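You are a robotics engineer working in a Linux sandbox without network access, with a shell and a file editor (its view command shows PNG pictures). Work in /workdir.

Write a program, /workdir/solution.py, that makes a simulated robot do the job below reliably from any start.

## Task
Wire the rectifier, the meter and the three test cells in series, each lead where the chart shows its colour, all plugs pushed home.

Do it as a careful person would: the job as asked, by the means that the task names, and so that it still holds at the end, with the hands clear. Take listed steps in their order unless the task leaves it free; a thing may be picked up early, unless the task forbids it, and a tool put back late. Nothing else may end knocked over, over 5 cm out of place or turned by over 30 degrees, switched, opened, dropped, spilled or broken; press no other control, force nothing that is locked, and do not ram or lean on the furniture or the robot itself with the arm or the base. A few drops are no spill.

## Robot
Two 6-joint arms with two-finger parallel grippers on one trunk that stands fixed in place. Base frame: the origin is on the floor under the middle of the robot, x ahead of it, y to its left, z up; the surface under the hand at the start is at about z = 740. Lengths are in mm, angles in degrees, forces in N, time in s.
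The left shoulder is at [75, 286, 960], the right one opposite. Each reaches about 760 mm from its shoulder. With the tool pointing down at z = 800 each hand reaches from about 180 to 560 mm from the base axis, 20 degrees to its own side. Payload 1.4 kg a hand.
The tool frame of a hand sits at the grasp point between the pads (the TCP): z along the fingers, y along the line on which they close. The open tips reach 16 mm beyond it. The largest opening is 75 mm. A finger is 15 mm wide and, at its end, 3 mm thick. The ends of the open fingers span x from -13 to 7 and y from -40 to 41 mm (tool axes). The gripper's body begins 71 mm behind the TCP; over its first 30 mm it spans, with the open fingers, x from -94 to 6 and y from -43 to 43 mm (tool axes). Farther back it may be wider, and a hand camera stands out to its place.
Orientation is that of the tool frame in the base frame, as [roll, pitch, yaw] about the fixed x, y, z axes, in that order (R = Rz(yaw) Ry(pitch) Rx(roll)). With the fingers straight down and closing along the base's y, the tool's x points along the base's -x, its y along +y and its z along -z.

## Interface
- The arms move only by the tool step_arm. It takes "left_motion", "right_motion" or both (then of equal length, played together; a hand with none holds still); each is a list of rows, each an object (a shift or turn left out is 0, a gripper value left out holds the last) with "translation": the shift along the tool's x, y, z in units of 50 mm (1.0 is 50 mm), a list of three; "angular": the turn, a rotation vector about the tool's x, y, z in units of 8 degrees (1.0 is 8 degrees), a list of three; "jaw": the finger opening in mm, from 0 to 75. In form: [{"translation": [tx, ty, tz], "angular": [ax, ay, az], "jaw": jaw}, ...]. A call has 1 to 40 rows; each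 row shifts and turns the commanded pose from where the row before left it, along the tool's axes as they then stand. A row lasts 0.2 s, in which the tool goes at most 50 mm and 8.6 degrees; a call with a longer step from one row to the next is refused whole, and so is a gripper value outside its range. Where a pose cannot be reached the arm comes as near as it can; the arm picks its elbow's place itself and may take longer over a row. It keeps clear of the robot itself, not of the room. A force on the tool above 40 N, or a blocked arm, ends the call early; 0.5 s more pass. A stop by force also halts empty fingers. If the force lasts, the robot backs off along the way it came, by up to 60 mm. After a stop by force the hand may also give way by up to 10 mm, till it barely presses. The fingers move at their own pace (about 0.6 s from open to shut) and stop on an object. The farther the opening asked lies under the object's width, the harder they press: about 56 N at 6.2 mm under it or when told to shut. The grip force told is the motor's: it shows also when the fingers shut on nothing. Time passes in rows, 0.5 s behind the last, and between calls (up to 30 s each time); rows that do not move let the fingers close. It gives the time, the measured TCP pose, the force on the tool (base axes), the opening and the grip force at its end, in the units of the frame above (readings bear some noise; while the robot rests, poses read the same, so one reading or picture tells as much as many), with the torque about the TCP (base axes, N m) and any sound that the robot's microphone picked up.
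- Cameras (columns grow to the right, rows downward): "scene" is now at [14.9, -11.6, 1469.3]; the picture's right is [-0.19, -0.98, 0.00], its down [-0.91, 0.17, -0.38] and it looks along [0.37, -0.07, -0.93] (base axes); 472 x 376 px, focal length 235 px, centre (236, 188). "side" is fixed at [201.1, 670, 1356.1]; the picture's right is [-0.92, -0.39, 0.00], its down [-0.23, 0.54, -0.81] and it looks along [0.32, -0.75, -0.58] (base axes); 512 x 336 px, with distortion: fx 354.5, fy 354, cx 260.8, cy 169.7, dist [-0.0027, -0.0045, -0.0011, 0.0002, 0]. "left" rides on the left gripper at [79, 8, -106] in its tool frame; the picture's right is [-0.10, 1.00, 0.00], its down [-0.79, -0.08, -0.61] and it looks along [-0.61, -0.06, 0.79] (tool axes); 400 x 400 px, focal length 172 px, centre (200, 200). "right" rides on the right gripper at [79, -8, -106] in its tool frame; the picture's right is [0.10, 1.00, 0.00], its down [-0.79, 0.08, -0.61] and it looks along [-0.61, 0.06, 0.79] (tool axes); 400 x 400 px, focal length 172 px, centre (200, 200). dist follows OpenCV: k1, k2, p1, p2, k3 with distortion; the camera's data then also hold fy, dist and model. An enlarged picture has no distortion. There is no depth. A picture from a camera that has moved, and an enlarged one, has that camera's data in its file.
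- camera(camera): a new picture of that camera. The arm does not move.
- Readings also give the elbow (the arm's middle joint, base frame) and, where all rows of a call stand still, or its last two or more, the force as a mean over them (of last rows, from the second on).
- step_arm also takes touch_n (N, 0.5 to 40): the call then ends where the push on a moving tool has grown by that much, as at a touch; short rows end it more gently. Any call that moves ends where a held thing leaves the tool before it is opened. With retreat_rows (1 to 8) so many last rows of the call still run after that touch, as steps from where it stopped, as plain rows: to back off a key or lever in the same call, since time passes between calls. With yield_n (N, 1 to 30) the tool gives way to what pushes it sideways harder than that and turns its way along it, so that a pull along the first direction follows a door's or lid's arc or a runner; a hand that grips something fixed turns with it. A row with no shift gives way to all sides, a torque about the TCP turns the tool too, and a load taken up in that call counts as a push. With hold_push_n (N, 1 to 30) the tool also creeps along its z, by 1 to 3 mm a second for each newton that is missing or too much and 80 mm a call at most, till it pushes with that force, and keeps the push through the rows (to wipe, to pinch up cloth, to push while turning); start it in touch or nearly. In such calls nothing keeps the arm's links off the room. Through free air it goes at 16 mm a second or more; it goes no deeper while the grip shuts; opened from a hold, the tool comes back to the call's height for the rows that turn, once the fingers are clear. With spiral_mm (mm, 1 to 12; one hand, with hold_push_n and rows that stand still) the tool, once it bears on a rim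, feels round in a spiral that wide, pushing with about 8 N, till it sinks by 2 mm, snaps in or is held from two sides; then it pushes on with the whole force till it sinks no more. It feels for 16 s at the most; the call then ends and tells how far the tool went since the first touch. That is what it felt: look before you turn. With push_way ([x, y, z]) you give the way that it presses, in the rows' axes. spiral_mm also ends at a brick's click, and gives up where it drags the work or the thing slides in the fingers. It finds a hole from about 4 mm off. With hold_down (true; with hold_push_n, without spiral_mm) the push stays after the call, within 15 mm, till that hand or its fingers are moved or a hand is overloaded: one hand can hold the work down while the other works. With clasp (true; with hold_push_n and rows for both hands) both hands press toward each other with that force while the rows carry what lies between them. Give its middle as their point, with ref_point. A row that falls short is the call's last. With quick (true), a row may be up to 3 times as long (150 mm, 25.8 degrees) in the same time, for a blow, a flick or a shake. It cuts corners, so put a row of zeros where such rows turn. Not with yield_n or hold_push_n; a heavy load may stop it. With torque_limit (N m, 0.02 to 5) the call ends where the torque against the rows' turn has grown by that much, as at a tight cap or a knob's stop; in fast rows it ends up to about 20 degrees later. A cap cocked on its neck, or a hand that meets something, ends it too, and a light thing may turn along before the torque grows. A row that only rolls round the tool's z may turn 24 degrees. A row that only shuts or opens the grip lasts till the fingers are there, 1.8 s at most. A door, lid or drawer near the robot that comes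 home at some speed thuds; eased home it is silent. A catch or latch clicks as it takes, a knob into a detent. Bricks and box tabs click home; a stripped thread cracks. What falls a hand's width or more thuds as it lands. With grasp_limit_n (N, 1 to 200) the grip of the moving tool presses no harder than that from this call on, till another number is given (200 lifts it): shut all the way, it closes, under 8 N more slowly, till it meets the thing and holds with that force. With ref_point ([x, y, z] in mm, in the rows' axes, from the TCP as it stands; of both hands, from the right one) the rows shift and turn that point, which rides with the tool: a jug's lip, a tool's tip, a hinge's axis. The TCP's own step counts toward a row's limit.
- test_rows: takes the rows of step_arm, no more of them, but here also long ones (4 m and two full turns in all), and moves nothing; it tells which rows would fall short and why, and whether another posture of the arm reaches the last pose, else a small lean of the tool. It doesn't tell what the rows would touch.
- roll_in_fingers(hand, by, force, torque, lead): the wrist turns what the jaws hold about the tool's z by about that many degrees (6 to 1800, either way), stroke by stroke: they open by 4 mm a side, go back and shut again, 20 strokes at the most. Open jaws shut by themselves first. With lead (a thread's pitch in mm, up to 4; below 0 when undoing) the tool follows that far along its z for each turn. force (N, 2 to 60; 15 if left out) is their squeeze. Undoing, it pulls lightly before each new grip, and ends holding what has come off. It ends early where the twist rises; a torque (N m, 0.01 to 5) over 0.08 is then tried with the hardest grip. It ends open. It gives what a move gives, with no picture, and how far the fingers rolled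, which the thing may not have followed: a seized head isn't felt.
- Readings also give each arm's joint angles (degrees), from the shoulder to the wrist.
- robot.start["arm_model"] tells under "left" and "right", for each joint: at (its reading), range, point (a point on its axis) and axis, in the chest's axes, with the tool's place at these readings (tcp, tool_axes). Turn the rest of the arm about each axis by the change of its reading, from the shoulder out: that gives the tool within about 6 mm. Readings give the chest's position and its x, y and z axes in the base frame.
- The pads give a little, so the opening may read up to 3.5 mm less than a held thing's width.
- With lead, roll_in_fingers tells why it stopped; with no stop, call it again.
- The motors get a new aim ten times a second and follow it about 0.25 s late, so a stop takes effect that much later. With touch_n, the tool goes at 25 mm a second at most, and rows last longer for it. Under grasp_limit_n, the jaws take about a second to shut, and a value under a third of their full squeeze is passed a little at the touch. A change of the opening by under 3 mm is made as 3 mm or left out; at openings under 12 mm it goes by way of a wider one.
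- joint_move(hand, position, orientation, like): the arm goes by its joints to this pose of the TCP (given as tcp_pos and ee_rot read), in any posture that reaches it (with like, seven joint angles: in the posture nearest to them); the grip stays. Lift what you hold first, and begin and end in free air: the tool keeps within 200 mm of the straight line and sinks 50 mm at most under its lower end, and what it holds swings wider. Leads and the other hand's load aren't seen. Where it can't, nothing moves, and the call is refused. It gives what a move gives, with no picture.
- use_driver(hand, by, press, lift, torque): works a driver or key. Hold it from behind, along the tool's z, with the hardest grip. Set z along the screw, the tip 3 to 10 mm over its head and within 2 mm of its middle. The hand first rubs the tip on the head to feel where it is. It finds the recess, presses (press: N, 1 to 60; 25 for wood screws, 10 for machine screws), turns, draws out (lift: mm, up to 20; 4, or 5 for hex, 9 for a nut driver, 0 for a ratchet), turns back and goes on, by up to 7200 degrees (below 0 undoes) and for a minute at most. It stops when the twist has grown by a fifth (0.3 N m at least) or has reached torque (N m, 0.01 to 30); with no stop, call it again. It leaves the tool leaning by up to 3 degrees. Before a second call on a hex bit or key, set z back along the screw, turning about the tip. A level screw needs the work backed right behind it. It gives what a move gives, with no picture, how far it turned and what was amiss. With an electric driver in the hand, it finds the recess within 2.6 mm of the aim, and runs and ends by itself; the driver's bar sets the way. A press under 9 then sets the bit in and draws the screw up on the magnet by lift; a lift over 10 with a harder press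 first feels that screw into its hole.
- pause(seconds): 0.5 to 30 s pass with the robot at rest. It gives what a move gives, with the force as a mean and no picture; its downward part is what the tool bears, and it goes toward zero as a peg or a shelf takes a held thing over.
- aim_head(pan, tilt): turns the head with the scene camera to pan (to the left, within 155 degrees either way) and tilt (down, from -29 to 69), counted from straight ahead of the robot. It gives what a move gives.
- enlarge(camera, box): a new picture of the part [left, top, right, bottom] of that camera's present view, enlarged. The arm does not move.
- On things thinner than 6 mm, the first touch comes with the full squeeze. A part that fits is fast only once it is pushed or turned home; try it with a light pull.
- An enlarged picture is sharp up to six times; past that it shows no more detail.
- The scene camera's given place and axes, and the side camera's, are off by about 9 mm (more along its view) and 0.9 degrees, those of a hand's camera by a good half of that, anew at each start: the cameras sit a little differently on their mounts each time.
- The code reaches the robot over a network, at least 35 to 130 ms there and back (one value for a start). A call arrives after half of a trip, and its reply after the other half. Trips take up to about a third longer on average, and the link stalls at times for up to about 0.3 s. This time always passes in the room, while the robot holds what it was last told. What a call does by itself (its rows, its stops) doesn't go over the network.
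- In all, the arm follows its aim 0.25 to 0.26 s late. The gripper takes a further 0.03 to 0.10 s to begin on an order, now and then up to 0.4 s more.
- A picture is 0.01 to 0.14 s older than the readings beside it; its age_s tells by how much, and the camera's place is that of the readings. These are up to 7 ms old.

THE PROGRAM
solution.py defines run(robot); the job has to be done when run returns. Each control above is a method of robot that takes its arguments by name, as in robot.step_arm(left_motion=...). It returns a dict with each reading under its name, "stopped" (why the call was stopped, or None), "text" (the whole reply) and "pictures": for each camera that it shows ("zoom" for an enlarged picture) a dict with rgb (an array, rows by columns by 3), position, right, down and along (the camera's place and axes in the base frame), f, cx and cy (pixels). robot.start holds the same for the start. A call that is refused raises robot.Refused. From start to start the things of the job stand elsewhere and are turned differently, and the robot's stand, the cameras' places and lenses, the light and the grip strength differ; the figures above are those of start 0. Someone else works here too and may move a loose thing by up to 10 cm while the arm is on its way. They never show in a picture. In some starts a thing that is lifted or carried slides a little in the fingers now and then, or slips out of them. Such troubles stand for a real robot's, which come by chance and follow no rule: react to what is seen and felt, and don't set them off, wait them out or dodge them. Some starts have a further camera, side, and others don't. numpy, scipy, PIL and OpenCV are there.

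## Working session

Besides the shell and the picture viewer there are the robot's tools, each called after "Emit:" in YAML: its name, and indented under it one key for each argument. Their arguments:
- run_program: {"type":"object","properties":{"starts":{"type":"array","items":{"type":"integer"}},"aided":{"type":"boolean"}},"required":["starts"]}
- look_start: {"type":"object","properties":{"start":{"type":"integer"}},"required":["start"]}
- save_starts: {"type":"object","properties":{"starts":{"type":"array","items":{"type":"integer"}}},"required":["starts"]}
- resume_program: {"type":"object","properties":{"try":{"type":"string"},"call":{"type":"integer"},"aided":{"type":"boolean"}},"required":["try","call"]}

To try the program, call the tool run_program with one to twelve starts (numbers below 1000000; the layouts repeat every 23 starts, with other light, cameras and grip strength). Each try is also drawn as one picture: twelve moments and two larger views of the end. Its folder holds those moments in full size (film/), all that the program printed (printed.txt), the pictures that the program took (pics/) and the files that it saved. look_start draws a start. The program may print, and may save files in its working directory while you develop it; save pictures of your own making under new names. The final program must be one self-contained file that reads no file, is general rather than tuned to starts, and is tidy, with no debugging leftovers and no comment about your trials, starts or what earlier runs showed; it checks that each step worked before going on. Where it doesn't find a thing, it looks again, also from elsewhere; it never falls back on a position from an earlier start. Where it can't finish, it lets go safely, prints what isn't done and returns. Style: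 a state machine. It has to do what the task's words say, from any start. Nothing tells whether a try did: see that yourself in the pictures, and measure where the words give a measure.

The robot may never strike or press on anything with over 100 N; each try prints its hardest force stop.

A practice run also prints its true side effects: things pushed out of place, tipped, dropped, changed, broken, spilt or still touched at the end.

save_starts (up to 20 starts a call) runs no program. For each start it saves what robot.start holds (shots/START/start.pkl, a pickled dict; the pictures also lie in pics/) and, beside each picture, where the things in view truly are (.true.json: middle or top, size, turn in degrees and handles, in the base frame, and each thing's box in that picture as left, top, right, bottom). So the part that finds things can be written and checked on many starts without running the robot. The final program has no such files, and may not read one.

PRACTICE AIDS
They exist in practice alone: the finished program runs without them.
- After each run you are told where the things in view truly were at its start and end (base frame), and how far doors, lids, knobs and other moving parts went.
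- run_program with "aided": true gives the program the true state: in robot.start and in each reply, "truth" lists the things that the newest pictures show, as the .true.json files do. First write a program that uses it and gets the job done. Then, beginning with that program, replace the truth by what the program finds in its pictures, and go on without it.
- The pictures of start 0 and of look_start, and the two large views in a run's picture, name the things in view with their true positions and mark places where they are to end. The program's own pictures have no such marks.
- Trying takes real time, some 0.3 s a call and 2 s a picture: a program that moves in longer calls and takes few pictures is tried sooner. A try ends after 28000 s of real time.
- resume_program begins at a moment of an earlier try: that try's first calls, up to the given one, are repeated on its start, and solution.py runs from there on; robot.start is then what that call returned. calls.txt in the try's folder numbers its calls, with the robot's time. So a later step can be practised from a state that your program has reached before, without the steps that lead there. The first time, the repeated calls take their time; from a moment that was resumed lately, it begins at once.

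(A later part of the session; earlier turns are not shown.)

```bash
cd /workdir && cat src/b_vision.py
```

```text
# ---------------------------------------------------------------------------------- pictures

class View:
    """A picture, the camera that took it, and which of its pixels are not hidden by the hand."""

    def __init__(self, picture):
        self.rgb = np.asarray(picture["rgb"], np.float32)
        self.camera = Pose(np.array(picture["position"], float),
                           orthonormal([picture["right"], picture["down"], picture["along"]]))
        self.focal = picture["f"]
        self.centre = np.array([picture["cx"], picture["cy"]]) - 0.5
        self.clear = np.ones(self.rgb.shape[:2], np.float32)
        self.tool = None

    @property
    def lens(self):
        return self.focal, np.array(self.rgb.shape[1::-1], float)

    def pixel(self, points):
        local = self.camera.local(points)
        return local[..., :2] / np.maximum(local[..., 2:], 1.0) * self.focal + self.centre

    def hide(self, outline, margin):
        """Marks a polygon, widened by so many pixels, as hidden."""
        corners = [np.int32(np.round(outline))]
        cv2.fillPoly(self.clear, corners, 0)
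        cv2.polylines(self.clear, corners, True, 0, max(1, int(round(2 * margin))))


def zoom_box(camera, lens, points):
    """The part of a camera's picture, of the picture's own shape, that holds these points."""
    focal, size = lens
    local = camera.local(points)
    pixels = np.clip(local[:, :2] / np.maximum(local[:, 2:], 1.0) * focal + size / 2, 0, size)
    half = size / 2 * np.clip((np.ptp(pixels, axis=0) / size).max(), 1 / 6, 1)
    middle = np.clip((pixels.min(axis=0) + pixels.max(axis=0)) / 2, half, size - half)
    return [int(round(edge)) for edge in (*(middle - half), *(middle + half))]


class Sheet:
    """A flat piece of the world, redrawn true to scale from pictures of one camera."""

    def __init__(self, views, middle, across, down, size, step):
        self.eye, self.step = views[0].camera.place, step
        self.middle, self.span = np.asarray(middle, float), np.array([across, down])
        half = np.ceil(np.asarray(size) / 2 / step).astype(int)
        self.centre = half.astype(float)
        grid = self.place(np.stack(np.meshgrid(np.arange(2 * half[0] + 1), np.arange(2 * half[1] + 1)), -1))
        self.rgb = np.zeros(grid.shape, np.float32)
        self.clear = np.zeros(grid.shape[:2], np.float32)
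        for view in views:
            where = view.pixel(grid).astype(np.float32)
            rgb = cv2.remap(view.rgb, where, None, cv2.INTER_LINEAR, borderMode=cv2.BORDER_REPLICATE)
            clear = cv2.remap(view.clear, where, None, cv2.INTER_LINEAR) > 0.99
            both = clear & (self.clear > 0)
            if both.sum() > 200:
                rgb *= np.median((self.rgb[both] + 4) / (rgb[both] + 4), axis=0)
            fresh = self.clear == 0
            self.rgb[fresh], self.clear[fresh] = rgb[fresh], clear[fresh]

    def place(self, cells):
        return self.middle + (np.asarray(cells) - self.centre) @ self.span * self.step

    def cell(self, points):
        """Where on the sheet the camera sees these points."""
        normal = np.cross(*self.span)
        rays = np.asarray(points, float) - self.eye
        met = self.eye + rays * ((self.middle - self.eye) @ normal / (rays @ normal))[..., None]
        return (met - self.middle) @ self.span.T / self.step + self.centre


def blurred(image, sigma):
    return cv2.GaussianBlur(image, (0, 0), sigma)


def disc(radius):
    size = 2 * int(round(radius)) + 1
    return cv2.getStructuringElement(cv2.MORPH_ELLIPSE, (size, size))


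def tint(rgb, colour):
    """Rises by about one from the surroundings to a thing of this colour."""
    red, green, blue = np.moveaxis(np.log(rgb + 8), -1, 0)
    if colour == "grey":
        return (red - blue) / 0.6
    if colour == "black":
        brightest = np.maximum(np.maximum(red, green), blue)
        vividness = brightest - np.minimum(np.minimum(red, green), blue)
        return -brightest / 0.6 - 3 * np.clip(vividness - 0.5, 0, 0.5)
    excess = {"red": lambda: red - green - 0.40,
              "yellow": lambda: np.minimum(red, green) - blue - 0.34,
              "green": lambda: green - np.maximum(red, blue) - 0.12,
              "blue": lambda: blue - np.maximum(red, green) - 0.10}[colour]()
    return np.clip(excess / 0.45, 0, 1)


def stain(sheet, colour):
    """Between 0 and 1: how much each cell looks like a plug or cord of this colour."""
    rgb = blurred(sheet.rgb, 0.7)
    if colour != "black":
        return tint(rgb, colour) * sheet.clear
    darkness = cv2.morphologyEx(np.log(rgb.max(axis=2) + 8), cv2.MORPH_BLACKHAT, disc(14 / sheet.step))
    vivid = sum(tint(rgb, other) for other in COLOURS if other != colour)
    return np.clip((darkness - 0.3) / 0.4 - 3 * vivid, 0, 1) * sheet.clear


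def edges(sheet, colour, sigma):
    """The slopes (across, down) toward this colour, of about unit size at any clear edge."""
    cells = sigma / sheet.step
    image = blurred(tint(blurred(sheet.rgb, 0.7), colour), cells)
    slopes = np.stack(np.gradient(image)[::-1]) * (cells / 0.4)
    clear = cv2.erode(sheet.clear, disc(cells))
    return (slopes / np.sqrt((slopes ** 2).sum(0) + 0.4 ** 2) * clear).astype(np.float32)


def ring_contrast(image, clear, inner, outer, scale, spokes=24):
    """For each cell as a middle: how much the inner circle exceeds the outer, and the share seen."""
    total, seen = np.zeros_like(image), np.zeros_like(image)
    both = np.dstack([image, clear])
    for angle in np.arange(spokes) * 2 * np.pi / spokes:
        near, far = (cv2.warpAffine(both, np.array([[1, 0, -r * np.cos(angle)], [0, 1, -r * np.sin(angle)]]),
                                    image.shape[::-1]) for r in (inner, outer))
        visible = near[..., 1] * far[..., 1]
        step = near[..., 0] - far[..., 0]
        total += visible * step / (np.abs(step) + scale)
        seen += visible
    return total / spokes, seen / spokes


def disc_scores(sheet, colour, blur):
    """How well a socket's disc of this colour fits round each cell, and the share of its rim seen."""
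    image = blurred(tint(sheet.rgb, colour), blur / sheet.step)
    return ring_contrast(image, sheet.clear, (DISC_RADIUS - 1.3 * blur) / sheet.step,
                         (DISC_RADIUS + 1.3 * blur) / sheet.step, 0.3, 24 if blur > 0.6 else 48)


def peak(image, around=None, reach=0):
    """The highest value (within reach of a cell, if given) and where it lies, between the cells."""
    low = np.zeros(2, int)
    if around is not None:
        low = np.clip(np.round(around - reach).astype(int), 0, np.array(image.shape[::-1]) - 1)
        image = image[low[1]:low[1] + int(2 * reach) + 1, low[0]:low[0] + int(2 * reach) + 1]
    row, column = np.unravel_index(np.argmax(image), image.shape)
    cell = np.array([column, row], float)
    for k, (line, at) in enumerate(((image[row], column), (image[:, column], row))):
        if 0 < at < len(line) - 1:
            bend = 2 * line[at] - line[at - 1] - line[at + 1]
            cell[k] += (line[at + 1] - line[at - 1]) / (2 * bend + 1e-9)
    return float(image[row, column]), cell + low


def match_row(scores, offsets, scales, slopes, bends, reach):
    """Slides a row of marks, each with its own scores, within reach of a sheet's middle.

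    The row may be scaled, sloped and bent by perspective. Gives the best mean score and the cells.
    """
    pad = 2 * int(np.abs(offsets).max()) + max(reach)
    padded = [np.pad(cv2.dilate(score, disc(2)), pad) for score in scores]
    corner = np.array(scores[0].shape[::-1]) // 2 - reach
    best = (-np.inf, None)
    for scale, slope, bend in itertools.product(scales, slopes, bends):
        corners = corner + np.round(np.outer(offsets * scale / (1 + bend * offsets), [1, slope])).astype(int)
        total = sum(score[y:y + 2 * reach[1], x:x + 2 * reach[0]] for score, (x, y) in zip(padded, corners + pad))
        if total.max() / len(scores) > best[0]:
            value, cell = peak(total)
            best = (value / len(scores), corners + cell)
    return best


# ---------------------------------------------------------------------------------- finding things

def sight_sockets(views, guess, sockets, depths, bends, reach):
    """Looks for these sockets near a guessed row. Gives those found and the rays to them."""
    spacing = SOCKET_SPACING[sockets]
    about = spacing.mean()
    size = (2.3 * np.abs(spacing - about).max() + 2 * reach[0], 2 * reach[1] + 60)
    best = (-np.inf,)
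    for depth in depths:
        sheet = Sheet(views, guess.point(about, depth), guess.rightward, -UP, size, 1.0)
        by_colour = {colour: disc_scores(sheet, colour, 1.0)[0] for colour in set(SOCKET_DISCS)}
        scores = [np.maximum(by_colour[SOCKET_DISCS[k]] - 0.2, 0) for k in sockets]
        value, cells = match_row(scores, spacing - about, np.arange(0.91, 1.095, 0.015),
                                 np.arange(-0.135, 0.14, 0.015), bends, reach)
        if value > best[0]:
            best = (value, sheet, scores, cells)
    _, sheet, scores, cells = best
    values, cells = (np.array(part) for part in zip(*(peak(score, cell, 6) for score, cell in zip(scores, cells))))
    found = values > 0.22
    snap("sockets", sheet, [(cell, 12) for cell in cells[found]], str(values))  # dev
    return np.array(sockets)[found], unit(sheet.place(cells[found]) - sheet.eye)


def find_row(views, guess):
    """The row of sockets as the head camera sees it, or None."""
    found, rays = sight_sockets(views, guess, np.arange(len(SOCKET_NAMES)), (-70, 0, 70), [0], (170, 80))
    if len(found) < 8:
        return None

    def misfit(x):
        offsets = Row(x[:3], x[3], x[4]).holes()[found] - views[0].camera.place
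        return np.r_[np.cross(rays, offsets).ravel(), 0.03 * (x[3] - guess.yaw)]

    fit = least_squares(misfit, np.r_[guess.start, guess.yaw, 0.0], loss="soft_l1", f_scale=0.5)
    misses = np.linalg.norm(fit.fun[:-1].reshape(-1, 3), axis=1)
    log("row", found, fit.x, misses)  # dev
    return Row(fit.x[:3], fit.x[3], fit.x[4]) if (misses < 2.5).sum() >= 8 else None


def read_wiring(view, row):
    """Reads the chart behind the row: for each colour the two sockets it joins, or None."""
    sheet = Sheet([view], row.point(ROW_MIDDLE, 190, TABLE_Z + 270), row.rightward, -UP, (760, 320), 1.2)
    light = blurred(np.log(sheet.rgb.max(axis=2) + 8), 0.7)
    inside = ring_contrast(light, sheet.clear, 2.0, 5.7, 0.15)[0]
    outside = -ring_contrast(light, sheet.clear, 5.7, 9.0, 0.15)[0]
    rings = np.maximum(np.minimum(inside, outside), 0)
    value, cells = match_row([rings] * len(SOCKET_NAMES), (SOCKET_SPACING - ROW_MIDDLE) / sheet.step,
                             np.arange(0.54, 0.76, 0.007), np.arange(-0.08, 0.085, 0.01), [0], (140, 130))
    paper = np.median(cv2.getRectSubPix(sheet.rgb, (200, 100), tuple(cells.mean(axis=0))), axis=(0, 1))
    fits = np.zeros((len(cells), len(COLOURS)))
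    for k, cell in enumerate(cells):
        patch = cv2.getRectSubPix(sheet.rgb, (15, 9), tuple(cell + [0, 33 / sheet.step])).mean(axis=0)
        line = patch[np.argmin(patch.min(axis=1))] * 150 / paper
        fits[k, :-1] = [tint(line, colour) for colour in COLOURS[:-1]]
        fits[k, -1] = np.clip(2 - line.max() / 60, 0, 1) * (1 - fits[k].max())
    _, slots = linear_sum_assignment(np.repeat(fits, 2, axis=1), maximize=True)
    log("chart", value, fits[np.arange(len(cells)), slots // 2], np.sort(fits, 1)[:, -2].max(), slots // 2)  # dev
    if value < 0.2 or fits[np.arange(len(cells)), slots // 2].min() < 0.3:
        return None
    return {colour: tuple(int(k) for k in np.flatnonzero(slots // 2 == n)) for n, colour in enumerate(COLOURS)}


def outline_scores(sheet, slopes, frame, reach):
    """How well the outline of a plug with these axes fits, for each shift on the sheet within reach."""
    shapes = [sheet.cell(frame.world(points)) for points in plug_rings()]
    low = np.floor(np.vstack(shapes).min(axis=0)).astype(int) - 3
    size = np.ceil(np.vstack(shapes).max(axis=0)).astype(int) + 4 - low
    plug, cord = np.zeros(size[::-1], np.uint8), np.zeros(size[::-1], np.uint8)
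    for image, shape in zip((plug, plug, cord), shapes):
        hull = cv2.convexHull(np.int32(np.round((shape - low + 0.5) * 4 - 0.5)))
        fine = cv2.fillConvexPoly(np.zeros(4 * size[::-1], np.uint8), hull, 255)
        np.maximum(image, cv2.resize(fine, tuple(size), interpolation=cv2.INTER_AREA), out=image)
    normals = np.stack(np.gradient(plug.astype(np.float32))[::-1]) * (cord == 0)
    reach = np.round(np.asarray(reach) / sheet.step).astype(int)
    window = np.array([[1, 0, reach[0] - low[0]], [0, 1, reach[1] - low[1]]], float)
    total = sum(cv2.matchTemplate(cv2.warpAffine(slope, window, tuple(size + 2 * reach)), normal, cv2.TM_CCORR)
                for slope, normal in zip(slopes, normals))
    shifts = np.stack(np.meshgrid(*(np.arange(-n, n + 1) * sheet.step for n in reach)), -1)
    return total / np.hypot(*normals).sum(), shifts


class PlugFinder:
    """Finds the plugs of one colour that lie in the plane of a level sheet."""

    def __init__(self, sheet, colour, sigma):
        self.sheet, self.colour = sheet, colour
        self.stain, self.slopes = stain(sheet, colour), edges(sheet, colour, sigma)

    def fit(self, guess, reach, turn, pull=0.0):
        """The plug that fits best within reach and turn of a guess; pull favours the guess."""
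        sheet, best = self.sheet, replace(guess, score=-np.inf)
        for yaws in (np.arange(-turn, turn + 1, 6.0), np.arange(-3, 4, 1.5)):
            around = best
            for yaw in around.yaw + yaws:
                frame = replace(around, yaw=yaw).frame
                scores, shifts = outline_scores(sheet, self.slopes, frame, (reach, reach))
                away = np.linalg.norm(around.middle - guess.middle + shifts @ sheet.span, axis=-1)
                score, cell = peak(scores - pull * (away + abs(wrapped(yaw - guess.yaw))))
                if score > best.score:
                    shift = shifts[0, 0] + cell * sheet.step
                    best = Plug(self.colour, around.middle + shift @ sheet.span, wrapped(yaw), score)
            reach = 3
        lines = best.frame.world([[[-behind, left, 0] for behind in range(19, 46, 4)] for left in range(-4, 5)])
        stripes = cv2.remap(self.stain, np.float32(sheet.cell(lines)), None, cv2.INTER_LINEAR).mean(axis=1)
        fill = min(stripes[:4].mean(), stripes[5:].mean())  # the top's sheen may blank the middle
        log("   fill", self.colour, best.middle, best.yaw, best.score, fill) if VERBOSE else 0  # dev
        return replace(best, score=best.score * min(1.0, fill / 0.55))

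    def search(self, allowed):
        """All plugs that lie on the allowed cells, the surest first."""
        step = self.sheet.step
        filled = cv2.morphologyEx(self.stain, cv2.MORPH_CLOSE, disc(3 / step))
        bulk = blurred(cv2.erode(filled, disc(3 / step)), 5 / step) * allowed
        plugs = []
        for _ in range(12):
            value, cell = peak(bulk)
            if value < 0.03:
                break
            cv2.circle(bulk, tuple(np.int32(cell)), int(15 / step), 0, -1)
            plugs.append(self.fit(Plug(self.colour, self.sheet.place(cell), 0.0), 14, 177))
        distinct = []
        for plug in sorted(plugs, key=lambda plug: -plug.score):
            on_allowed = cv2.getRectSubPix(allowed, (1, 1), tuple(self.sheet.cell(plug.middle)))[0, 0]
            if on_allowed and plug.score > LEAST_SCORE and not any(plug.overlaps(other) for other in distinct):
                distinct.append(plug)
        return distinct


def finger_outlines(opening, points=FINGER):
    return [(points + [0, opening / 2, 0]) * [1, side, 1] for side in (1, -1)]


def find_camera_shift(shots):
    """How far a hand camera sits from its given place (tool axes), from (view, opening) pairs."""
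    counts = (8, 4, 4, 3, 12, 10)
    points = np.vstack([np.linspace(a, b, n + 2)[1:-1] for a, b, n in zip(FINGER, FINGER[1:], counts)])
    ahead = points + 0.1 * np.repeat(unit(np.diff(FINGER, axis=0)), counts, axis=0)
    best = np.zeros(3)
    for spacing, steps, width in ((2.0, 9, 1.6), (0.8, 3, 0.7), (0.3, 3, 0.4)):
        shifts = best + spacing * np.array(list(itertools.product(range(-steps, steps + 1), repeat=3)))
        scores = np.zeros(len(shifts))
        for view, opening in shots:
            light = blurred(np.log(view.rgb.max(axis=2) + 8), 1.0)
            for side, here, there in zip((1, -1), finger_outlines(opening, points), finger_outlines(opening, ahead)):
                pixels = view.pixel(view.tool.world(here - shifts[:, None]))
                along = unit(view.pixel(view.tool.world(there - shifts[:, None])) - pixels)
                outward = along[..., ::-1] * [side, -side] * width * view.focal / 140
                outer, inner = (cv2.remap(light, np.float32(pixels + sign * outward), None, cv2.INTER_LINEAR,
                                          borderMode=cv2.BORDER_REPLICATE) for sign in (1, -1))
                scores += np.tanh((outer - inner) / 0.5).mean(axis=1) / (2 * len(shots))
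        best = shifts[np.argmax(scores)]
    log("camera", best, scores.max())  # dev
    return best if scores.max() > 0.2 else None


def fit_grip(view, grip):
    """Refits a held plug by the rims of its body. Gives the grip and its score.

    The front's upper rim and the rear's lower one stand against other colours; the rear's upper
    rim shows only as a change of light.
    """
    behind = np.repeat([BODY_FRONT, BODY_REAR, BODY_REAR], [15, 10, 10])
    angles = np.radians(np.r_[np.linspace(40, 140, 15), np.linspace(205, 240, 5), np.linspace(300, 335, 5),
                              np.linspace(45, 135, 10)])
    rims, inside = (np.c_[PINCH - behind, radius * np.cos(angles), radius * np.sin(angles)] for radius in (5.65, 5.0))
    pinch = Pose(grip.frame.world([-PINCH, 0, 0]), grip.frame.axes)
    inward = unit(view.pixel((view.tool @ pinch).world(inside)) - view.pixel((view.tool @ pinch).world(rims)))
    rgb = blurred(view.rgb, 1.0)
    paint, light = np.tanh(2 * tint(rgb, grip.colour)), np.log(rgb.max(axis=2) + 8)
    if grip.colour == "black":
        paint = tint(rgb, "black") - 2 * tint(rgb, "grey")
    best = np.zeros(4)  # shifts forward, to the left and up, and the pitch
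    for blur, steps, counts in ((0.4, (4, 0.6, 0.4, 1.5), (1, 1, 11, 7)), (0.22, (1.0, 0.25, 0.2, 0.6), (4, 3, 6, 3))):
        sigma = blur * view.focal / 135
        slopes = np.gradient(blurred(np.dstack([paint, 2 * light]), sigma) * sigma / 0.4, axis=(1, 0))
        trials = best + steps * np.array(list(itertools.product(*(range(-n, n + 1) for n in counts))))
        turns = Rotation.from_euler("y", -trials[:, 3:], degrees=True).as_matrix()
        where = np.float32(view.pixel((view.tool @ pinch).world(rims @ turns.transpose(0, 2, 1) + trials[:, None, :3])))
        rises = sum(cv2.remap(slope, where, None, cv2.INTER_LINEAR) * way[:, None] for slope, way in zip(slopes, inward.T))
        contrast = np.c_[rises[:, :25, 0], np.abs(rises[:, 25:, 1])]
        weights = np.repeat([1.0, 1.0, 0.4], [15, 10, 10]) * view.clear[tuple(np.int32(where[len(where) // 2].T[::-1]))]
        scores = contrast / np.hypot(contrast, 0.4) @ weights / (weights.sum() + 1)
        chosen = np.argmax(scores - 0.015 * np.log1p((trials / [3.0, 1.0, 0.8, 2.5]) ** 2).sum(axis=1))
        best = trials[chosen]
    log("  grip fit", best, scores[chosen])  # dev
    FIT[:] = [best, where[chosen][weights > 0]]  # dev
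    tip = best[:3] + turns[chosen] @ [PINCH, 0, 0]
    return Grip(grip.colour, pinch.world(tip), grip.tilt - best[3]), scores[chosen]


def find_hole(view, grip, guess, yaw, colour, reach):
    """Finds a socket's hole, seen past the held plug, within reach of a guess. None if it is hidden."""
    for points in plug_rings():
        pixels = view.pixel(view.tool.world(grip.frame.world(points)))
        view.hide(cv2.convexHull(np.float32(pixels))[:, 0], 0.5 * view.focal / 155)
    size = 2 * (reach + DISC_RADIUS + 2)
    sheet = Sheet([view], guess, bearing(yaw - 90), -UP, (size, size), 0.2)
    rim, rim_seen = disc_scores(sheet, colour, 0.45)
    light = blurred(np.log(sheet.rgb.max(axis=2) + 8), 0.25 / sheet.step)
    hole, hole_seen = ring_contrast(-light, sheet.clear, (HOLE_RADIUS - 0.5) / sheet.step,
                                    (HOLE_RADIUS + 0.45) / sheet.step, 0.3)
    score, cell = peak(rim - 0.3 * rim_seen + 0.3 * (hole - 0.3 * hole_seen), sheet.centre, reach / sheet.step)
    snap("hole", sheet, [(cell, DISC_RADIUS / sheet.step), (cell, HOLE_RADIUS / sheet.step), (sheet.cell(view.tool.world(grip.tip)), 2)], "%.3f" % score)  # dev
    return sheet.place(cell) if score > 0.03 else None
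```

```bash
cd /workdir && cat src/d_plan.py; cat build.py; cat src/dev.py src/devrun.py 2>/dev/null || cat dev.py devrun.py
```

```text
# ---------------------------------------------------------------------------------- planning

BENCH_ALONG, BENCH_DEPTH = (-235.0, 935.0), (-288.0, -6.0)
PANEL_TOP, JAR_TOP, JAR_DEPTH = TABLE_Z + 100, TABLE_Z + 150, 30.0
WORK_TILT = 38.0
FINGER_DROP = 16.3  # how far the fingers' ends lie below the TCP
HOVER = 70.0
WALL_ALONG = 835.0  # as far right as hand and wrist may go: a wall stands by the bench
WRIST = np.array([0.0, 0.0, -200.0])
LAY_DEPTH = -65.0  # where a plug's tip is laid down
HANG_Z, TOUCH_Z = TABLE_Z + 330, TABLE_Z + 260  # TCP heights: a short lead hangs free, touches the table


def holding(plug, tilt, skew=0.0):
    """The tool's pose round a level plug."""
    axes = tool_axes(plug.yaw + skew, tilt)
    rise = FINGER_DROP - LYING_HEIGHT
    return Pose(plug.point(PINCH) - axes[:, 2] * rise / np.cos(np.radians(tilt)), axes)


def plug_at(row, along, depth, z=TABLE_Z + LYING_HEIGHT):
    """A plug that points at the panels, with its tip at this place."""
    return Plug("", row.point(along, depth - (BODY_FRONT + BODY_REAR) / 2, z), row.yaw)


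class Bench:
    """What the head camera sees in front of the panels: loose plugs, cords, and plugs in sockets."""

    def __init__(self, views, row, wiring, used):
        """used are the sockets into which plugs have been put."""
        self.row = row
        self.filled = {socket for socket in used if self.shows_plug(views, wiring, socket)}
        middle = row.point(np.mean(BENCH_ALONG), np.mean(BENCH_DEPTH), TABLE_Z + LYING_HEIGHT)
        self.sheet = sheet = Sheet(views, middle, row.rightward, -row.inward,
                                   (np.ptp(BENCH_ALONG) + 40, np.ptp(BENCH_DEPTH) + 60), 1.0)
        height, width = sheet.clear.shape
        self.along, self.depth = row.measure(sheet.place(np.stack(np.meshgrid(np.arange(width), np.arange(height)), -1)))
        table = ((self.along > BENCH_ALONG[0]) & (self.along < BENCH_ALONG[1])
                 & (self.depth > BENCH_DEPTH[0]) & (self.depth < BENCH_DEPTH[1])).astype(np.uint8)
        for socket in self.filled:
            ends = sheet.cell([row.point(SOCKET_SPACING[socket], depth) for depth in (0, HOME_DEPTH - SLEEVE_END)])
            cv2.line(table, *(tuple(np.int32(end)) for end in ends), 0, 18)
        self.cords, self.loose = {}, {}
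        for colour, sockets in wiring.items():
            finder = PlugFinder(sheet, colour, 1.0)
            self.cords[colour] = (finder.stain > 0.3) & (table > 0)
            wanted = len(set(sockets) - self.filled)
            self.loose[colour] = finder.search(table)[:wanted] if wanted else []
        snap("bench", sheet, polys=[p for plugs in self.loose.values() for plug in plugs for p in plug_polys(sheet, plug)])  # dev
        log("bench", "unseen", used - self.filled, *[(p.colour, np.round(row.measure(p.middle)).astype(int).tolist(), round(p.yaw), round(p.score, 2)) for ps in self.loose.values() for p in ps])  # dev
        rims = [(-2.0, z) for z in np.arange(TABLE_Z, PANEL_TOP + 1, 10)] + [(14.0, PANEL_TOP), (JAR_DEPTH, JAR_TOP),
                                                                             (JAR_DEPTH, (PANEL_TOP + JAR_TOP) / 2)]
        self.obstacles = np.array(
            [[*row.point(along, depth, z), 0.0] for along in np.arange(-50, 735, 12.0) for depth, z in rims]
            + [[*row.point(SOCKET_SPACING[socket], depth), BODY_RADIUS] for socket in self.filled
               for depth in np.arange(HOME_DEPTH - SLEEVE_END, 0, 6)])

    def shows_plug(self, views, wiring, socket):
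        """Whether a plug of the chart's colour is seen in a socket."""
        colour = next(colour for colour, sockets in wiring.items() if socket in sockets)
        guess = plug_at(self.row, SOCKET_SPACING[socket], HOME_DEPTH - 3, SOCKET_Z)
        sheet = Sheet(views, guess.middle, self.row.rightward, -self.row.inward, (70, 110), 0.5)
        plug = PlugFinder(sheet, colour, 1.0).fit(guess, 9, 0)
        along, depth = self.row.measure(plug.point(0))
        log(" seat", socket, plug.score, along - SOCKET_SPACING[socket], depth)  # dev
        return plug.score > LEAST_SCORE and abs(along - SOCKET_SPACING[socket]) < 8

    def hangs(self, colour):
        """Whether the cord between a lead's loose plugs runs off the table."""
        ends = [self.row.measure(plug.middle)[0] for plug in self.loose[colour]]
        between = (self.along[0] > min(ends) + 30) & (self.along[0] < max(ends) - 30)
        log(" on table", self.cords[colour].any(axis=0)[between].mean())  # dev
        return between.any() and self.cords[colour].any(axis=0)[between].mean() < 0.5

    def covered(self, colours, left, right):
        """The area that these leads cover in front of a stretch of the row."""
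        strip = (self.along > left) & (self.along < right) & (self.depth > -200)
        return sum(int((self.cords[colour] & strip).sum()) for colour in colours)

    def clutter(self, plug, opening):
        """How much lies where the fingers' ends would come down and close, from 0 to 1."""
        points = plug.frame.world([[-behind, side * left, -3.0] for behind in np.arange(PINCH - 10, PINCH + 10, 2)
                                   for side in (1, -1) for left in np.arange(9.5, opening / 2 + 5)])
        cells = np.clip(np.round(self.sheet.cell(points)).astype(int), 0, np.array(self.along.shape[::-1]) - 1)
        return np.mean(sum(cords[cells[:, 1], cells[:, 0]] for cords in self.cords.values()) > 0)

    def clearance(self, pose, hull):
        """How far the hand keeps from the devices and the seated plugs, coming down to a pose."""
        return min(((pose.shifted(rise * UP).local(self.obstacles[:, :3]) @ hull[:, :3].T + hull[:, 3]).max(axis=1)
                    - self.obstacles[:, 3]).min() for rise in (0, 15, 30))


@dataclass
class Move:
    """A hand takes a plug to a socket or, if there is none, lays it down so far along the row."""
    hand: Hand
    plug: Plug
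    along: float
    socket: int = None
    rest_to: int = 0  # 1 or -1: the lead is lifted whole, and laid out to the right or to the left
    cost: float = 0.0
    short_by: float = 0.0  # how much nearer to the robot it is laid out, to stay in reach
    tilt: float = WORK_TILT
    skew: float = 0.0
    opening: float = 30.0


class Planner:
    """Chooses the next moves.

    The long lead will lie across the short ones, so it goes last, unless it hangs over the table's
    edge, where a nudge could send it to the floor. Both of its ends are gripped before one is moved.
    """

    GRASPS = [(tilt, skew) for tilt in (WORK_TILT, 42.0, 34.0, 20.0, 0.0) for skew in (0, 12, -12, 24, -24, 40, -40)]

    def __init__(self, hands, row, wiring):
        self.hands, self.row, self.wiring = hands, row, wiring
        self.long = max(wiring, key=lambda colour: np.ptp(SOCKET_SPACING[list(wiring[colour])]))
        self.hulls = {opening: hand_hull(opening) for opening in (30.0, 21.0)}
        self.failures = []
        self.tested = {}

    def choose(self, bench):
        """The moves to make together: one, or one for each end of the long lead. Empty if there is none."""
        self.bench = bench
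        missing = {colour: [k for k in sockets if k not in bench.filled] for colour, sockets in self.wiring.items()}
        ends = bench.loose[self.long]
        if len(missing[self.long]) == 1 or len(ends) == 2 and bench.hangs(self.long):
            return self.long_moves(missing[self.long]) or self.short_moves(missing)
        return self.short_moves(missing) or self.long_moves(missing[self.long])

    def short_moves(self, missing):
        """Finishes a lead, or begins one whose place is free, or clears a lead out of another's way."""
        short = [colour for colour in missing if missing[colour] and colour != self.long]
        begun = [colour for colour in short if len(missing[colour]) == 1]
        fresh = [colour for colour in short if colour not in begun]
        blockers = {colour: [other for other in fresh if other != colour
                             and self.bench.covered([other], *self.stretch(colour)) > 60] for colour in fresh}
        for goals in ([goal for colour in begun for goal in self.last_goals(colour, missing[colour][0])],
                      [goal for colour in fresh if not blockers[colour] for goal in self.first_goals(colour)],
                      [goal for colour in set(sum(blockers.values(), [])) for goal in self.parking_goals(colour)],
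                      [goal for colour in fresh for goal in self.first_goals(colour)]):
            move = self.cheapest(goals)
            if move:
                return [move]
        return []

    def long_moves(self, sockets):
        ends = sorted(self.bench.loose[self.long], key=lambda plug: -plug.middle[1])
        if len(ends) < len(sockets):
            return []
        hands = [[hand] for hand in self.hands] if len(sockets) == 2 else [self.hands]
        moves = [self.cheapest(self.goals_for(plug, socket, 0, choice)) for plug, socket, choice in zip(ends, sockets, hands)]
        return moves if all(moves) else []

    def stretch(self, colour):
        left, right = SOCKET_SPACING[list(self.wiring[colour])]
        return left - 22, right + 22

    def ends(self, colour):
        """A loose lead's plugs, each with the side (1 for right) on which its U curves away."""
        plugs = self.bench.loose[colour]
        if len(plugs) < 2:
            return []
        leftward = np.cross(UP, bearing(plugs[0].yaw) + bearing(plugs[1].yaw))
        return list(zip(sorted(plugs, key=lambda plug: -plug.point(SLEEVE_END) @ leftward), (1, -1)))

    def goals_for(self, plug, socket, rest_to, hands):
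        """Ways to get a plug to a socket: straight there, or laid down on the way."""
        along = SOCKET_SPACING[socket]
        between = self.row.measure(np.zeros(3))[0] - rest_to * LEAD_WIDTH / 2
        for hand, short_by in itertools.product(hands, (0, 20, 45) if rest_to else (0,)):
            yield Move(hand, plug, along, socket, rest_to, short_by / 5, short_by)
            yield Move(hand, plug, along, None, rest_to, 12 + short_by / 5, short_by)
            if rest_to:
                yield Move(hand, plug, between, None, rest_to, 24 + short_by / 5, short_by)

    def first_goals(self, colour):
        return [goal for plug, rest_to in self.ends(colour)
                for goal in self.goals_for(plug, self.wiring[colour][rest_to < 0], rest_to, self.hands)]

    def last_goals(self, colour, socket):
        return [goal for plug in self.bench.loose[colour] for goal in self.goals_for(plug, socket, 0, self.hands)]

    def parking_goals(self, colour):
        """Places for a lead that is in the way: free, and clear of the other loose leads' sockets."""
        others = [other for other in self.wiring if other != colour]
        taken = [self.stretch(other) for other in others if other != self.long]
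        aim = np.mean(self.stretch(colour))
        for left in np.arange(BENCH_ALONG[0] + 45, BENCH_ALONG[1] - 45 - LEAD_WIDTH, 25):
            stretch = (left - 30, left + LEAD_WIDTH + 30)
            if all(stretch[1] < low or stretch[0] > high for low, high in taken):
                cost = self.bench.covered(others, *stretch) / 100 + abs(left - aim) / 100
                for (plug, rest_to), hand in itertools.product(self.ends(colour), self.hands):
                    yield Move(hand, plug, left + LEAD_WIDTH * (rest_to < 0), None, rest_to, cost)

    def cheapest(self, goals):
        """Of all the grasps for these goals, the best one that the arm can carry out."""
        moves, costs = [], {}
        for goal, (tilt, skew) in itertools.product(goals, self.GRASPS):
            if goal.socket is not None and tilt < WORK_TILT - 5:
                continue
            key = (id(goal.plug), goal.hand, tilt, skew)
            if key not in costs:
                costs[key] = min(self.grasp_cost(goal.hand, goal.plug, tilt, skew, opening) for opening in self.hulls)
            cost, opening = costs[key]
            if cost < np.inf:
                stretching = sum(max(0.0, 40 - goal.hand.side * place[1]) / 30
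                                 for place in (goal.plug.middle, self.row.point(goal.along)))
                moves.append(replace(goal, cost=goal.cost + cost + stretching, tilt=tilt, skew=skew, opening=opening))
        for move in sorted(moves, key=lambda move: move.cost):
            grasp = holding(move.plug, move.tilt, move.skew)
            around = [grasp.shifted(sway * unit(grasp.place - move.hand.chain.points[0]) - 6 * UP) for sway in (-9, 9)]
            if (self.reachable(move.hand, *self.route(move))
                    and self.reachable(move.hand, grasp.raised_to(TRAVEL_Z + 10), grasp.shifted(35 * UP), *around)):
                log("plan", move.hand.name, move.plug.colour, np.round(self.row.measure(move.plug.middle)), round(move.plug.yaw), "->", move.along, move.socket, "rest", move.rest_to, move.short_by, "cost", move.cost, "tilt", move.tilt, "skew", move.skew, "jaw", move.opening)  # dev
                return move
        return None

    def grasp_cost(self, hand, plug, tilt, skew, opening):
        clearance = self.bench.clearance(holding(plug, tilt, skew), self.hulls[opening])
        if clearance < 0 or hand.side * plug.middle[1] < -130:
            return np.inf, opening
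        failed = sum(4 + 4 * (move.hand is hand) + 4 * (move.tilt == tilt and move.skew == skew)
                     for move in self.failures if np.linalg.norm(move.plug.middle - plug.middle) < 15)
        return (abs(tilt - WORK_TILT) / 5 + (skew / 16) ** 2 + (30 - opening) / 9 + max(0.0, 8 - clearance)
                + 25 * self.bench.clutter(plug, opening) + failed), opening

    def route(self, move):
        """The poses that a move has to reach once it holds its plug."""
        goal = (plug_at(self.row, move.along, LAY_DEPTH) if move.socket is None
                else plug_at(self.row, move.along, HOME_DEPTH + 12, SOCKET_Z))
        end = holding(goal, move.tilt)
        if not move.rest_to:
            return [end]
        return [lifting(self.row, holding(move.plug, move.tilt), end.axes), *laying_out(self.row, move, end.axes), end]

    def reachable(self, hand, *poses):
        key = (hand, *(np.round(np.r_[pose.place, 100 * pose.axes.ravel()]).tobytes() for pose in poses))
        if key not in self.tested:
            farthest = self.row.measure([pose.world([np.zeros(3), WRIST]) for pose in poses])[0].max()
            self.tested[key] = farthest < WALL_ALONG and hand.reaches(*poses)
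        return self.tested[key]


def lifting(row, grasp, axes):
    """The pose above a grasp at which a short lead hangs free."""
    return Pose(row.point(row.measure(grasp.place)[0], -105, HANG_Z), axes)


def laying_out(row, move, axes):
    """The poses that lower a hanging lead so that it takes its U shape again before the sockets."""
    inner = move.along + move.rest_to * 47
    return [Pose(row.point(inner, -25 - 2 * move.short_by, HANG_Z), axes),
            Pose(row.point(inner, -25 - move.short_by, TOUCH_Z), axes),
            Pose(row.point(move.along, -115 - move.short_by / 2, TABLE_Z + 62), axes)]
import sys,glob,re,base64
def extra(f):
    if f.endswith('.py'): return open(f).read()
    return '\nRESUME=(%d,%r)\n'%(int(f.split('state_')[1][:4]),base64.b64encode(open(f,'rb').read()))
text=''.join(open(f).read() for f in sorted(glob.glob('src/[a-e]_*.py')))
if sys.argv[1:2]==['final']:
    text=''.join(l for l in text.splitlines(True) if not l.rstrip().endswith('# dev'))
    text=re.sub(r'\n{4,}','\n\n\n',text)
else:
    text+=open('dev.py').read()+open('devrun.py').read()+''.join(extra(f) for f in sys.argv[1:])
open('solution.py','w').write(text);compile(text,'s','exec');print(len(text.splitlines()),'lines')
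# ---- dev helpers
import pickle, time, os
np.set_printoptions(precision=2, suppress=True, linewidth=220)
FIT=[];VERBOSE=False; LOG=[None]; SNAPS=[]
def fmt(a):
    if isinstance(a,(float,np.floating)): return '%.2f'%a
    return str(a)
def log(*a):
    if LOG[0] is not False: print(*[fmt(x) for x in a],file=LOG[0])
def snap(tag,sheet,circles=(),text='',polys=()):
    im=np.clip(sheet.rgb,0,255);im=(255*(im/max(60,np.percentile(im,99.5))).clip(0,1)**.8).astype(np.uint8).copy()
    im[sheet.clear==0]=im[sheet.clear==0]*0.6+np.array([40,0,40])
    k=240/max(im.shape[:2]) if max(im.shape[:2])<500 else 1
    im=cv2.resize(im,None,fx=k,fy=k)
    for c,r in circles: cv2.circle(im,tuple(np.int32(((np.asarray(c)+.5)*k-.5)*16)),int(r*k*16),(0,255,255),1,cv2.LINE_AA,4)
    for p in polys: cv2.polylines(im,[cv2.convexHull(np.int32(((p+.5)*k-.5)*16))],True,(0,255,255),1,cv2.LINE_AA,4)
    cv2.putText(im,'%d %s %s'%(len(SNAPS),tag,text),(2,12),0,.4,(255,255,0),1)
    SNAPS.append((tag,im))
def plug_polys(sheet,plug):
    f=Pose(plug.point(0),np.c_[bearing(plug.yaw),bearing(plug.yaw+90),UP])
    return [sheet.cell(f.world(p)) for p in plug_rings()[:2]]

# ---- dev run hooks
MOVES=True; SEATS=True; TRUTH=[[]]; T0=[time.time(),0.0]; LOOKS=[]; DUMP=[]
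def dev_time(): return 'real %.0f sim %.0f snap %d'%(time.time()-T0[0],T0[1],len(SNAPS))
def dev_reply(hand,reply):
    T0[1]=reply['time']
    heard=[l for l in reply['text'].split('\n') if 'heard' in l]
    if heard or reply['stopped']: log('  !!',hand.name,heard,reply['stopped'])
    if 'short' in reply['text']: log('TEXT',reply['text'][reply['text'].find('right_elbow'):].replace('\n',' / '))
def dev_look(hand,reply,view):
    if reply.get('truth'): TRUTH[0]=reply['truth']
def dev_view(tag,view,hand,plug=None):
    g=hand.grip or Grip(plug.colour,plug.middle,plug.yaw)
    DUMP.append(("view",tag,hand.name,dict(rgb=view.rgb.astype(np.uint8),clear=view.clear>0,camera=(view.camera.place,view.camera.axes),tool=(view.tool.place,view.tool.axes),focal=view.focal,centre=view.centre),(g.colour,g.tip,g.tilt),TRUTH[0]))
def dev_truth(colour,frame):
    ps=[t for t in TRUTH[0] if t['name']==colour+' plug']
    if not ps: return ''
    c=frame.world([-28,0,0]);t=min(ps,key=lambda t:np.linalg.norm(np.array(t['centre'])-c))
    yaw=np.degrees(np.arctan2(frame.axes[1,0],frame.axes[0,0]))
    return '| true-est %s dyaw %.0f tilt %s estpitch %.0f'%(np.round(np.array(t['centre'])-c,1),wrapped(t['yaw']+90-yaw),t['tilt'],np.degrees(np.arcsin(frame.axes[2,0])))
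_snap=snap
def snap(*a,**k):
    _snap(*a,**k);tag,im=SNAPS[-1]
    cv2.imwrite('s%03d_%s.jpg'%(len(SNAPS)-1,tag),im[...,::-1],[cv2.IMWRITE_JPEG_QUALITY,88]);SNAPS[-1]=(tag,None)
import io,base64,zlib,copy
RESUME=None; HOOK=None
class Counting:
    def __init__(s,robot,n=0): s._r=robot;s.n=n;s.start=robot.start;s.Refused=robot.Refused
    def __getattr__(s,name):
        f=getattr(s._r,name)
        def call(**k):
            s.n+=1;s.last=f(**k);return s.last
        return call
class P(pickle.Pickler):
    def persistent_id(s,o):
        if isinstance(o,Counting): return ('robot',)
        if isinstance(o,State): return ('state',o.name)
        if isinstance(o,type) and globals().get(o.__name__) is o and o.__module__==Job.__module__: return ('class',o.__name__)
        if isinstance(o,np.ndarray) and o.size>20000: return ('big',o.shape)
class U(pickle.Unpickler):
    def persistent_load(s,p):
        return s.robot if p[0]=='robot' else State[p[1]] if p[0]=='state' else globals()[p[1]] if p[0]=='class' else np.zeros(p[1],np.float32)
def dev_state(job):
    log('==',job.state.name,'call',job.robot.n,dev_time())
    if job.state.name in('SURVEY','PICK','LINE_UP','CARRY','RECOVER'):
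        b=io.BytesIO();P(b).dump(job);open('state_%04d_%s.pkl'%(job.robot.n,job.state.name),'wb').write(zlib.compress(b.getvalue()))
    if HOOK: HOOK(job)
def run(robot):
    LOG[0]=open('log.txt','w',buffering=1);T0[0]=time.time()
    try:
        if RESUME:
            u=U(io.BytesIO(zlib.decompress(base64.b64decode(RESUME[1]))));u.robot=Counting(robot,RESUME[0]);job=u.load();job.setbacks=0
            for h in job.hands: h.__dict__={**HAND_DEFAULTS,**h.__dict__}
        else: job=Job(Counting(robot))
        job.run()
    except Exception:
        import traceback;log(traceback.format_exc());raise
    finally: pickle.dump((DUMP,robot.start.get('arm_model'),robot.start.get('truth')),open('dump.pkl','wb'))
    log('END',dev_time())
HAND_DEFAULTS={'heard_snap':False}
```

```bash
cd /workdir && cat t22.py; cat lg.sh; cat x_a.py; cat t21.py; cat ed.py; ls runs | tail -30
```

```text
from t18 import *
F=[]
for d,name,ch,row,s,fl in data():
    sp=np.array([.5,1.2,.7,4,2,3]+Z*2+[15]*3+[0.0]*3,float);i=sp>0
    def full(z): x=np.zeros(18);x[i]=z*sp[i];return x
    f=least_squares(lambda z:np.r_[2*res(full(z),ch,row,s).ravel(),z],np.zeros(i.sum()),loss='soft_l1',f_scale=1.5);F.append((1 if name=='left' else -1,ch,full(f.x)))
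def E(p):
    o=[]
    for sd,ch,x in F:
        q=ch.inverse(S.Pose(np.array([p[0],sd*p[1],p[2]]),S.tool_axes(sd*p[4],p[3])),ch.rest);o.append((tool(ch,q,x).place-ch.pose(q).place)*[1,sd,1])
    return np.array(o)
f=least_squares(lambda p:(E(p)-E(p).mean(0)).ravel(),[400,250,800,0,0.],x_scale=[50,50,50,10,10],diff_step=1e-3)
for p in (f.x,[400,286,800,0,0],[400,250,800,0,0],[400,150,800,0,0]): print(np.array(p),E(p).mean(0),E(p).std(0))
X=np.array([x for _,_,x in F]);print(X.mean(0)[:6],X.std(0)[:6])
#!/bin/bash
# brief log
grep -E "^(plan|TROUBLE|END|Trace|bench|  !!|  rebase|TEXT)|Error" $1/log.txt | cut -c1-${2:-200}

def _push(self):
    hand, inward = self.attempt.hand, self.row.inward
    seat = hand.pose.shifted(4 * inward)
    for force in (21,23,25,27,29):
        if hand.heard_snap: break
        hand.press(seat, inward, np.r_[np.linspace(8, force, 4), force])
        r=self.robot.last
        log(" top", force, hand.tip - self.attempt.touch, r[hand.name+'_ft_force'], r[hand.name+'_ft_torque'], np.degrees(seat.turn_to(hand.pose)), hand.heard_snap)
        hand.press(seat, inward, (8,0))
    return State.DONE
Job.push_home=_push
import re,glob,sys
for d in sorted(glob.glob('runs/'+sys.argv[1]+'*')):
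    q=[];cur=None;out=[]
    for l in open(d+'/log.txt'):
        if l.startswith('plan'):
            w=l.split();m=re.search(r'-> \S+ (\S+)',l);q.append((w[1][0],w[2][:3],m.group(1)))
        if l.startswith('== SURVEY'): q=[]
        if l.startswith('== CARRY') and q: cur=[''.join(q.pop(0))];out.append(cur)
        n=lambda: [float(x) for x in re.findall(r'-?\d+\.?\d*',l[l.find('['):l.find(']')])]
        if l.startswith(' approach'): cur.append('| a%.0f'%n()[0])
        if l.startswith(' probe'): cur.append('p%.1f'%n()[0])
        if l.startswith(' push'): cur.append('P%.0f%s'%(n()[0],'*' if 'True' in l else ''))
        if l.startswith(' back'): cur.append('b%.0f'%n()[0])
    print(d[9:],' ;; '.join(' '.join(c) for c in out if len(c)>4 or len(c)==3),'| ok:',' '.join(c[1][3:]+'/'+c[2][1:]+'/'+c[3][1:-1] for c in out if len(c)==4))
import glob
def sub(old,new,count=1):
    hits=[f for f in glob.glob('src/*.py')+['devrun.py','dev.py'] if old in open(f).read()]
    assert len(hits)==1,(hits,old)
    t=open(hits[0]).read();assert count is None or t.count(old)==count,(t.count(old),old)
    open(hits[0],'w').write(t.replace(old,new))
def between(a,b,new):
    hits=[f for f in glob.glob('src/*.py') if a in open(f).read()]
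    assert len(hits)==1,(hits,a)
    t=open(hits[0]).read();i=t.index(a);j=t.index(b,i+len(a)) if b else len(t)
    open(hits[0],'w').write(t[:i]+new+t[j:])
016_start0
016_start1
016_start3
016_start9
017_start0
017_start3
017_start9
018_start0
018_start1
018_start3
018_start9
019_start3
020_start3
021_start0
021_start1
021_start3
021_start9
022_start25
022_start27
022_start28
022_start29
022_start30
022_start31
022_start33
022_start34
022_start35
022_start36
022_start37
022_start38
023_start38
```

```bash
cd /workdir && cat t18.py; cat lib.py; python3 t22.py; python3 t21.py 022
```

```text
from lib import *
import io,zlib,json,re
from scipy.optimize import least_squares
from scipy.spatial.transform import Rotation as Ro
def data():
    out=[]
    for d in sorted(glob.glob('runs/02[12]_*')):
        D,am,T=pickle.load(open(d+'/dump.pkl','rb'))
        m=re.search(r'^row \[[ \d]+\] \[ *([\d.]+) +([\d.]+)',open(d+'/log.txt').read(),re.M);hx,hy=map(float,m.groups())
        if d.endswith('31'): hx=492
        if d.endswith('27'): hy=185
        row=S.Row(np.array([492. if hx<512 or d.endswith('35') else 542.,35+50*round((hy-35)/50),780]),0.)
        for name in('left','right'):
            ch=S.Chain(am[name],S.Pose(np.array([0.2,0,960.]),np.eye(3)))
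            s=[r[2:] for r in D if r[0]=='sight' and r[1]==name][:9];fl=[r[2] for r in D if r[0]=='floor' and r[1]==name]
            out.append((d[5:],name,ch,row,s,fl))
    return out
def tool(ch,q,x):
    t=ch.pose(q+np.radians(x[:6]))
    return S.Pose(t.place+t.axes@x[6:9]+x[12:15],t.axes@Ro.from_rotvec(np.radians(x[9:12])).as_matrix())
def res(x,ch,row,s):
    H=row.holes()
    return np.vstack([np.cross(rays@Ro.from_rotvec(np.radians(x[15:18])).as_matrix().T,tool(ch,q,x).local(H[f])-c) for q,c,f,rays in s])
J=[1.2,1.2,1.5,4,3,3];Z=[0]*3
M={'joints':J+Z*4,'tool':Z*2+[8]*3+[4]*3+Z*2,'j+toolT':J+[10]*3+Z*3,'j+baseT':J+Z*2+[10]*3+Z,'j+toolR':J+Z+[4]*3+Z*2,'j+camR':J+Z*3+[3]*3,'all':J+[8]*3+[4]*3+[5]*3+[1]*3}
if __name__=='__main__':
  for d,name,ch,row,s,fl in data():
    o=[]
    for k,sp in M.items():
        sp=np.array(sp,float);i=sp>0
        def full(z): x=np.zeros(18);x[i]=z*sp[i];return x
        f=least_squares(lambda z:np.r_[res(full(z),ch,row,s).ravel(),z],np.zeros(i.sum()),loss='soft_l1',f_scale=1.5)
        r=np.linalg.norm(res(full(f.x),ch,row,s),axis=1);o.append('%s %.2f/%.0f'%(k,np.median(r),(f.x**2).sum()))
        if k in('tool','j+toolR'): o.append(str(np.round(full(f.x)[i],1)).replace('  ',' '))
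    print(d[4:],name[0],*o)
import pickle,glob,sys,numpy as np,cv2,types
S=types.ModuleType('S');sys.modules['S']=S
exec(compile(open('solution.py').read(),'solution.py','exec'),S.__dict__)
S.snap=S._snap;S.LOG[0]=False
def mkview(d):
    v=S.View.__new__(S.View);v.rgb=d['rgb'].astype(np.float32);v.clear=d['clear'].astype(np.float32)
    v.camera=S.Pose(*d['camera']);v.tool=S.Pose(*d['tool']);v.focal=d['focal'];v.centre=d['centre'];return v
def views(pattern):
    for f in sorted(glob.glob(pattern+'/dump.pkl')):
        for r in pickle.load(open(f,'rb'))[0]:
            if r[0]=='view': yield f.split('/')[1],r[1],r[2],mkview(r[3]),S.Grip(*r[4]),r[5]
[441.87 284.52 796.7   -1.6    0.95] [-0.63  0.9   2.72] [0.96 0.84 0.95]
[400 286 800   0   0] [-0.65  0.87  3.59] [0.95 0.84 1.1 ]
[400 250 800   0   0] [-0.67  1.36  3.54] [0.84 1.34 1.1 ]
[400 150 800   0   0] [-0.47  2.63  3.  ] [0.85 3.64 1.08]
[-0.06  1.19  0.19  0.14 -0.37 -0.26] [0.34 0.42 0.39 2.63 1.07 2.11]
start25 lbla0 | a3 p4.1 b-11 | a5 p7.3 P9 P9 P14* ;; rgre6 | a2 p4.9 P10 P15* ;; rgre5 | a4 p7.4 P8 P9 P15* ;; rblu8 | a3 p5.2 P10 P15* ;; rblu7 | a3 p8.2 P7 P8 P15* | ok: 4/7.5/13 4/7.7/13 4/7.8/13 3/7.7/13 2/8.8/14
start27 lbla0 | a6 p7.8 P8 P9 P14* ;; rbla9 | a4 p4.5 P7 P7 P10 ;; lred1 | a3 p4.0 b-11 | a-0 p1.3 b-10 | a4 p3.9 b-11 | a5 p7.5 P12* ;; lred2 | a4 p9.5 P10 P14* | ok: 
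start28 rgre6 | a4 p3.7 b-10 | a2 p7.9 P13* ;; rblu7 | a5 p8.0 P10 P14* ;; rbla9 | a3 p3.5 b-11 | a3 p7.9 P14* | ok: 3/8.2/12 5/8.0/14 3/7.7/12 3/6.9/13 3/8.4/14 4/7.7/14 3/4.5/13
start29 rbla9 | a2 p4.2 P10 P11 P16* ;; rgre6 | a3 p7.9 P7 P8 P14* ;; rblu8 | a2 p9.4 P11 P15* ;; lred1 | a-3 p0.9 b-10 | a5 p8.6 P9 P9 P14* ;; lred2 | a2 p9.4 P9 P10 P16* ;; lyel3 | a1 p1.3 b-12 | a4 p9.7 P14* | ok: 0/6.6/12 3/7.5/13 3/8.1/13 2/7.5/12
start30 lyel3 | a1 p1.1 b-10 | a3 p7.8 P14* ;; rblu8 | a1 p4.8 P10 P10 P15* ;; rblu7 | a2 p6.3 P9 P13* ;; rgre5 | a-4 p4.9 P9 P9 P15* ;; rgre6 | a4 p6.0 P9 P13* | ok: 4/6.3/14 3/7.2/12 5/6.4/14 4/7.9/13 3/7.8/14
start31  | ok: 
start33 rgre6 | a3 p1.2 b-10 | a3 p7.3 P14* ;; rblu7 | a3 p4.8 P10 P14* ;; lred1 | a1 p1.1 b-10 | a4 p7.6 P9 P12 P14* ;; lyel3 | a3 p9.0 P11 P14* ;; ryel4 | a3 p1.7 b-12 | a5 p8.6 P13* ;; lbla0 | a1 p5.0 P9 P10 P15* | ok: 3/6.6/11 2/7.3/13 4/9.3/14 2/7.2/13
start34 rbla9 | a2 p4.5 P11 P11 P17* ;; lyel3 | a0 p1.1 b-11 | a4 p6.7 P10 P10 P15* ;; ryel4 | a2 p1.4 b-10 | a4 p8.1 P9 P10 P16* ;; lred1 | a4 p6.3 P8 P13* | ok: 4/6.9/13 3/9.0/14 4/4.2/12 3/6.1/14 2/7.5/12 3/7.3/12
start35 rgre6 | a3 p6.6 P7 P9 P14* ;; rgre5 | a4 p7.7 P8 P9 P14* ;; rblu8 | a4 p9.3 P11 P15* | ok: -0/7.7/12 4/7.9/13 0/7.8/14 2/7.4/13 3/8.9/13 3/5.2/14 4/8.7/14
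start36 rgre6 | a3 p8.3 P9 P9 P15* ;; lyel3 | a3 p0.8 b-10 | a3 p8.6 P14* ;; ryel4 | a2 p5.6 P10 P10 P17* | ok: 3/7.1/13 2/8.4/14 1/5.0/13 3/7.3/13 3/8.5/14 3/7.5/12 1/9.1/14
start37 rgre6 | a1 p9.4 P10 P10 P16* ;; rblu7 | a4 p7.4 P10 P14* ;; rblu8 | a2 p4.9 P10 P10 P15* ;; rbla9 | a3 p8.1 P12 P13* | ok: 4/8.1/13 4/8.2/13 3/4.9/13 4/7.2/13 3/7.1/12 2/9.1/14
start38 lbla0 | a3 p6.9 P7 P7 P14* ;; rbla9 | a3 p7.5 P9 P13* ;; rgre6 | a3 p5.6 P13 P15* ;; rblu7 | a3 p4.5 P9 P10 P15* ;; lyel3 | a3 p3.0 b-10 | a-1 p0.8 b-11 | a3 p2.2 b-11 | a4 p7.5 P12* ;; ryel4 | a5 p9.2 P11 P15* ;; lred1 | a4 p4.9 P10 P11 P15* | ok: 3/8.7/14 2/7.7/13 2/4.3/13
```

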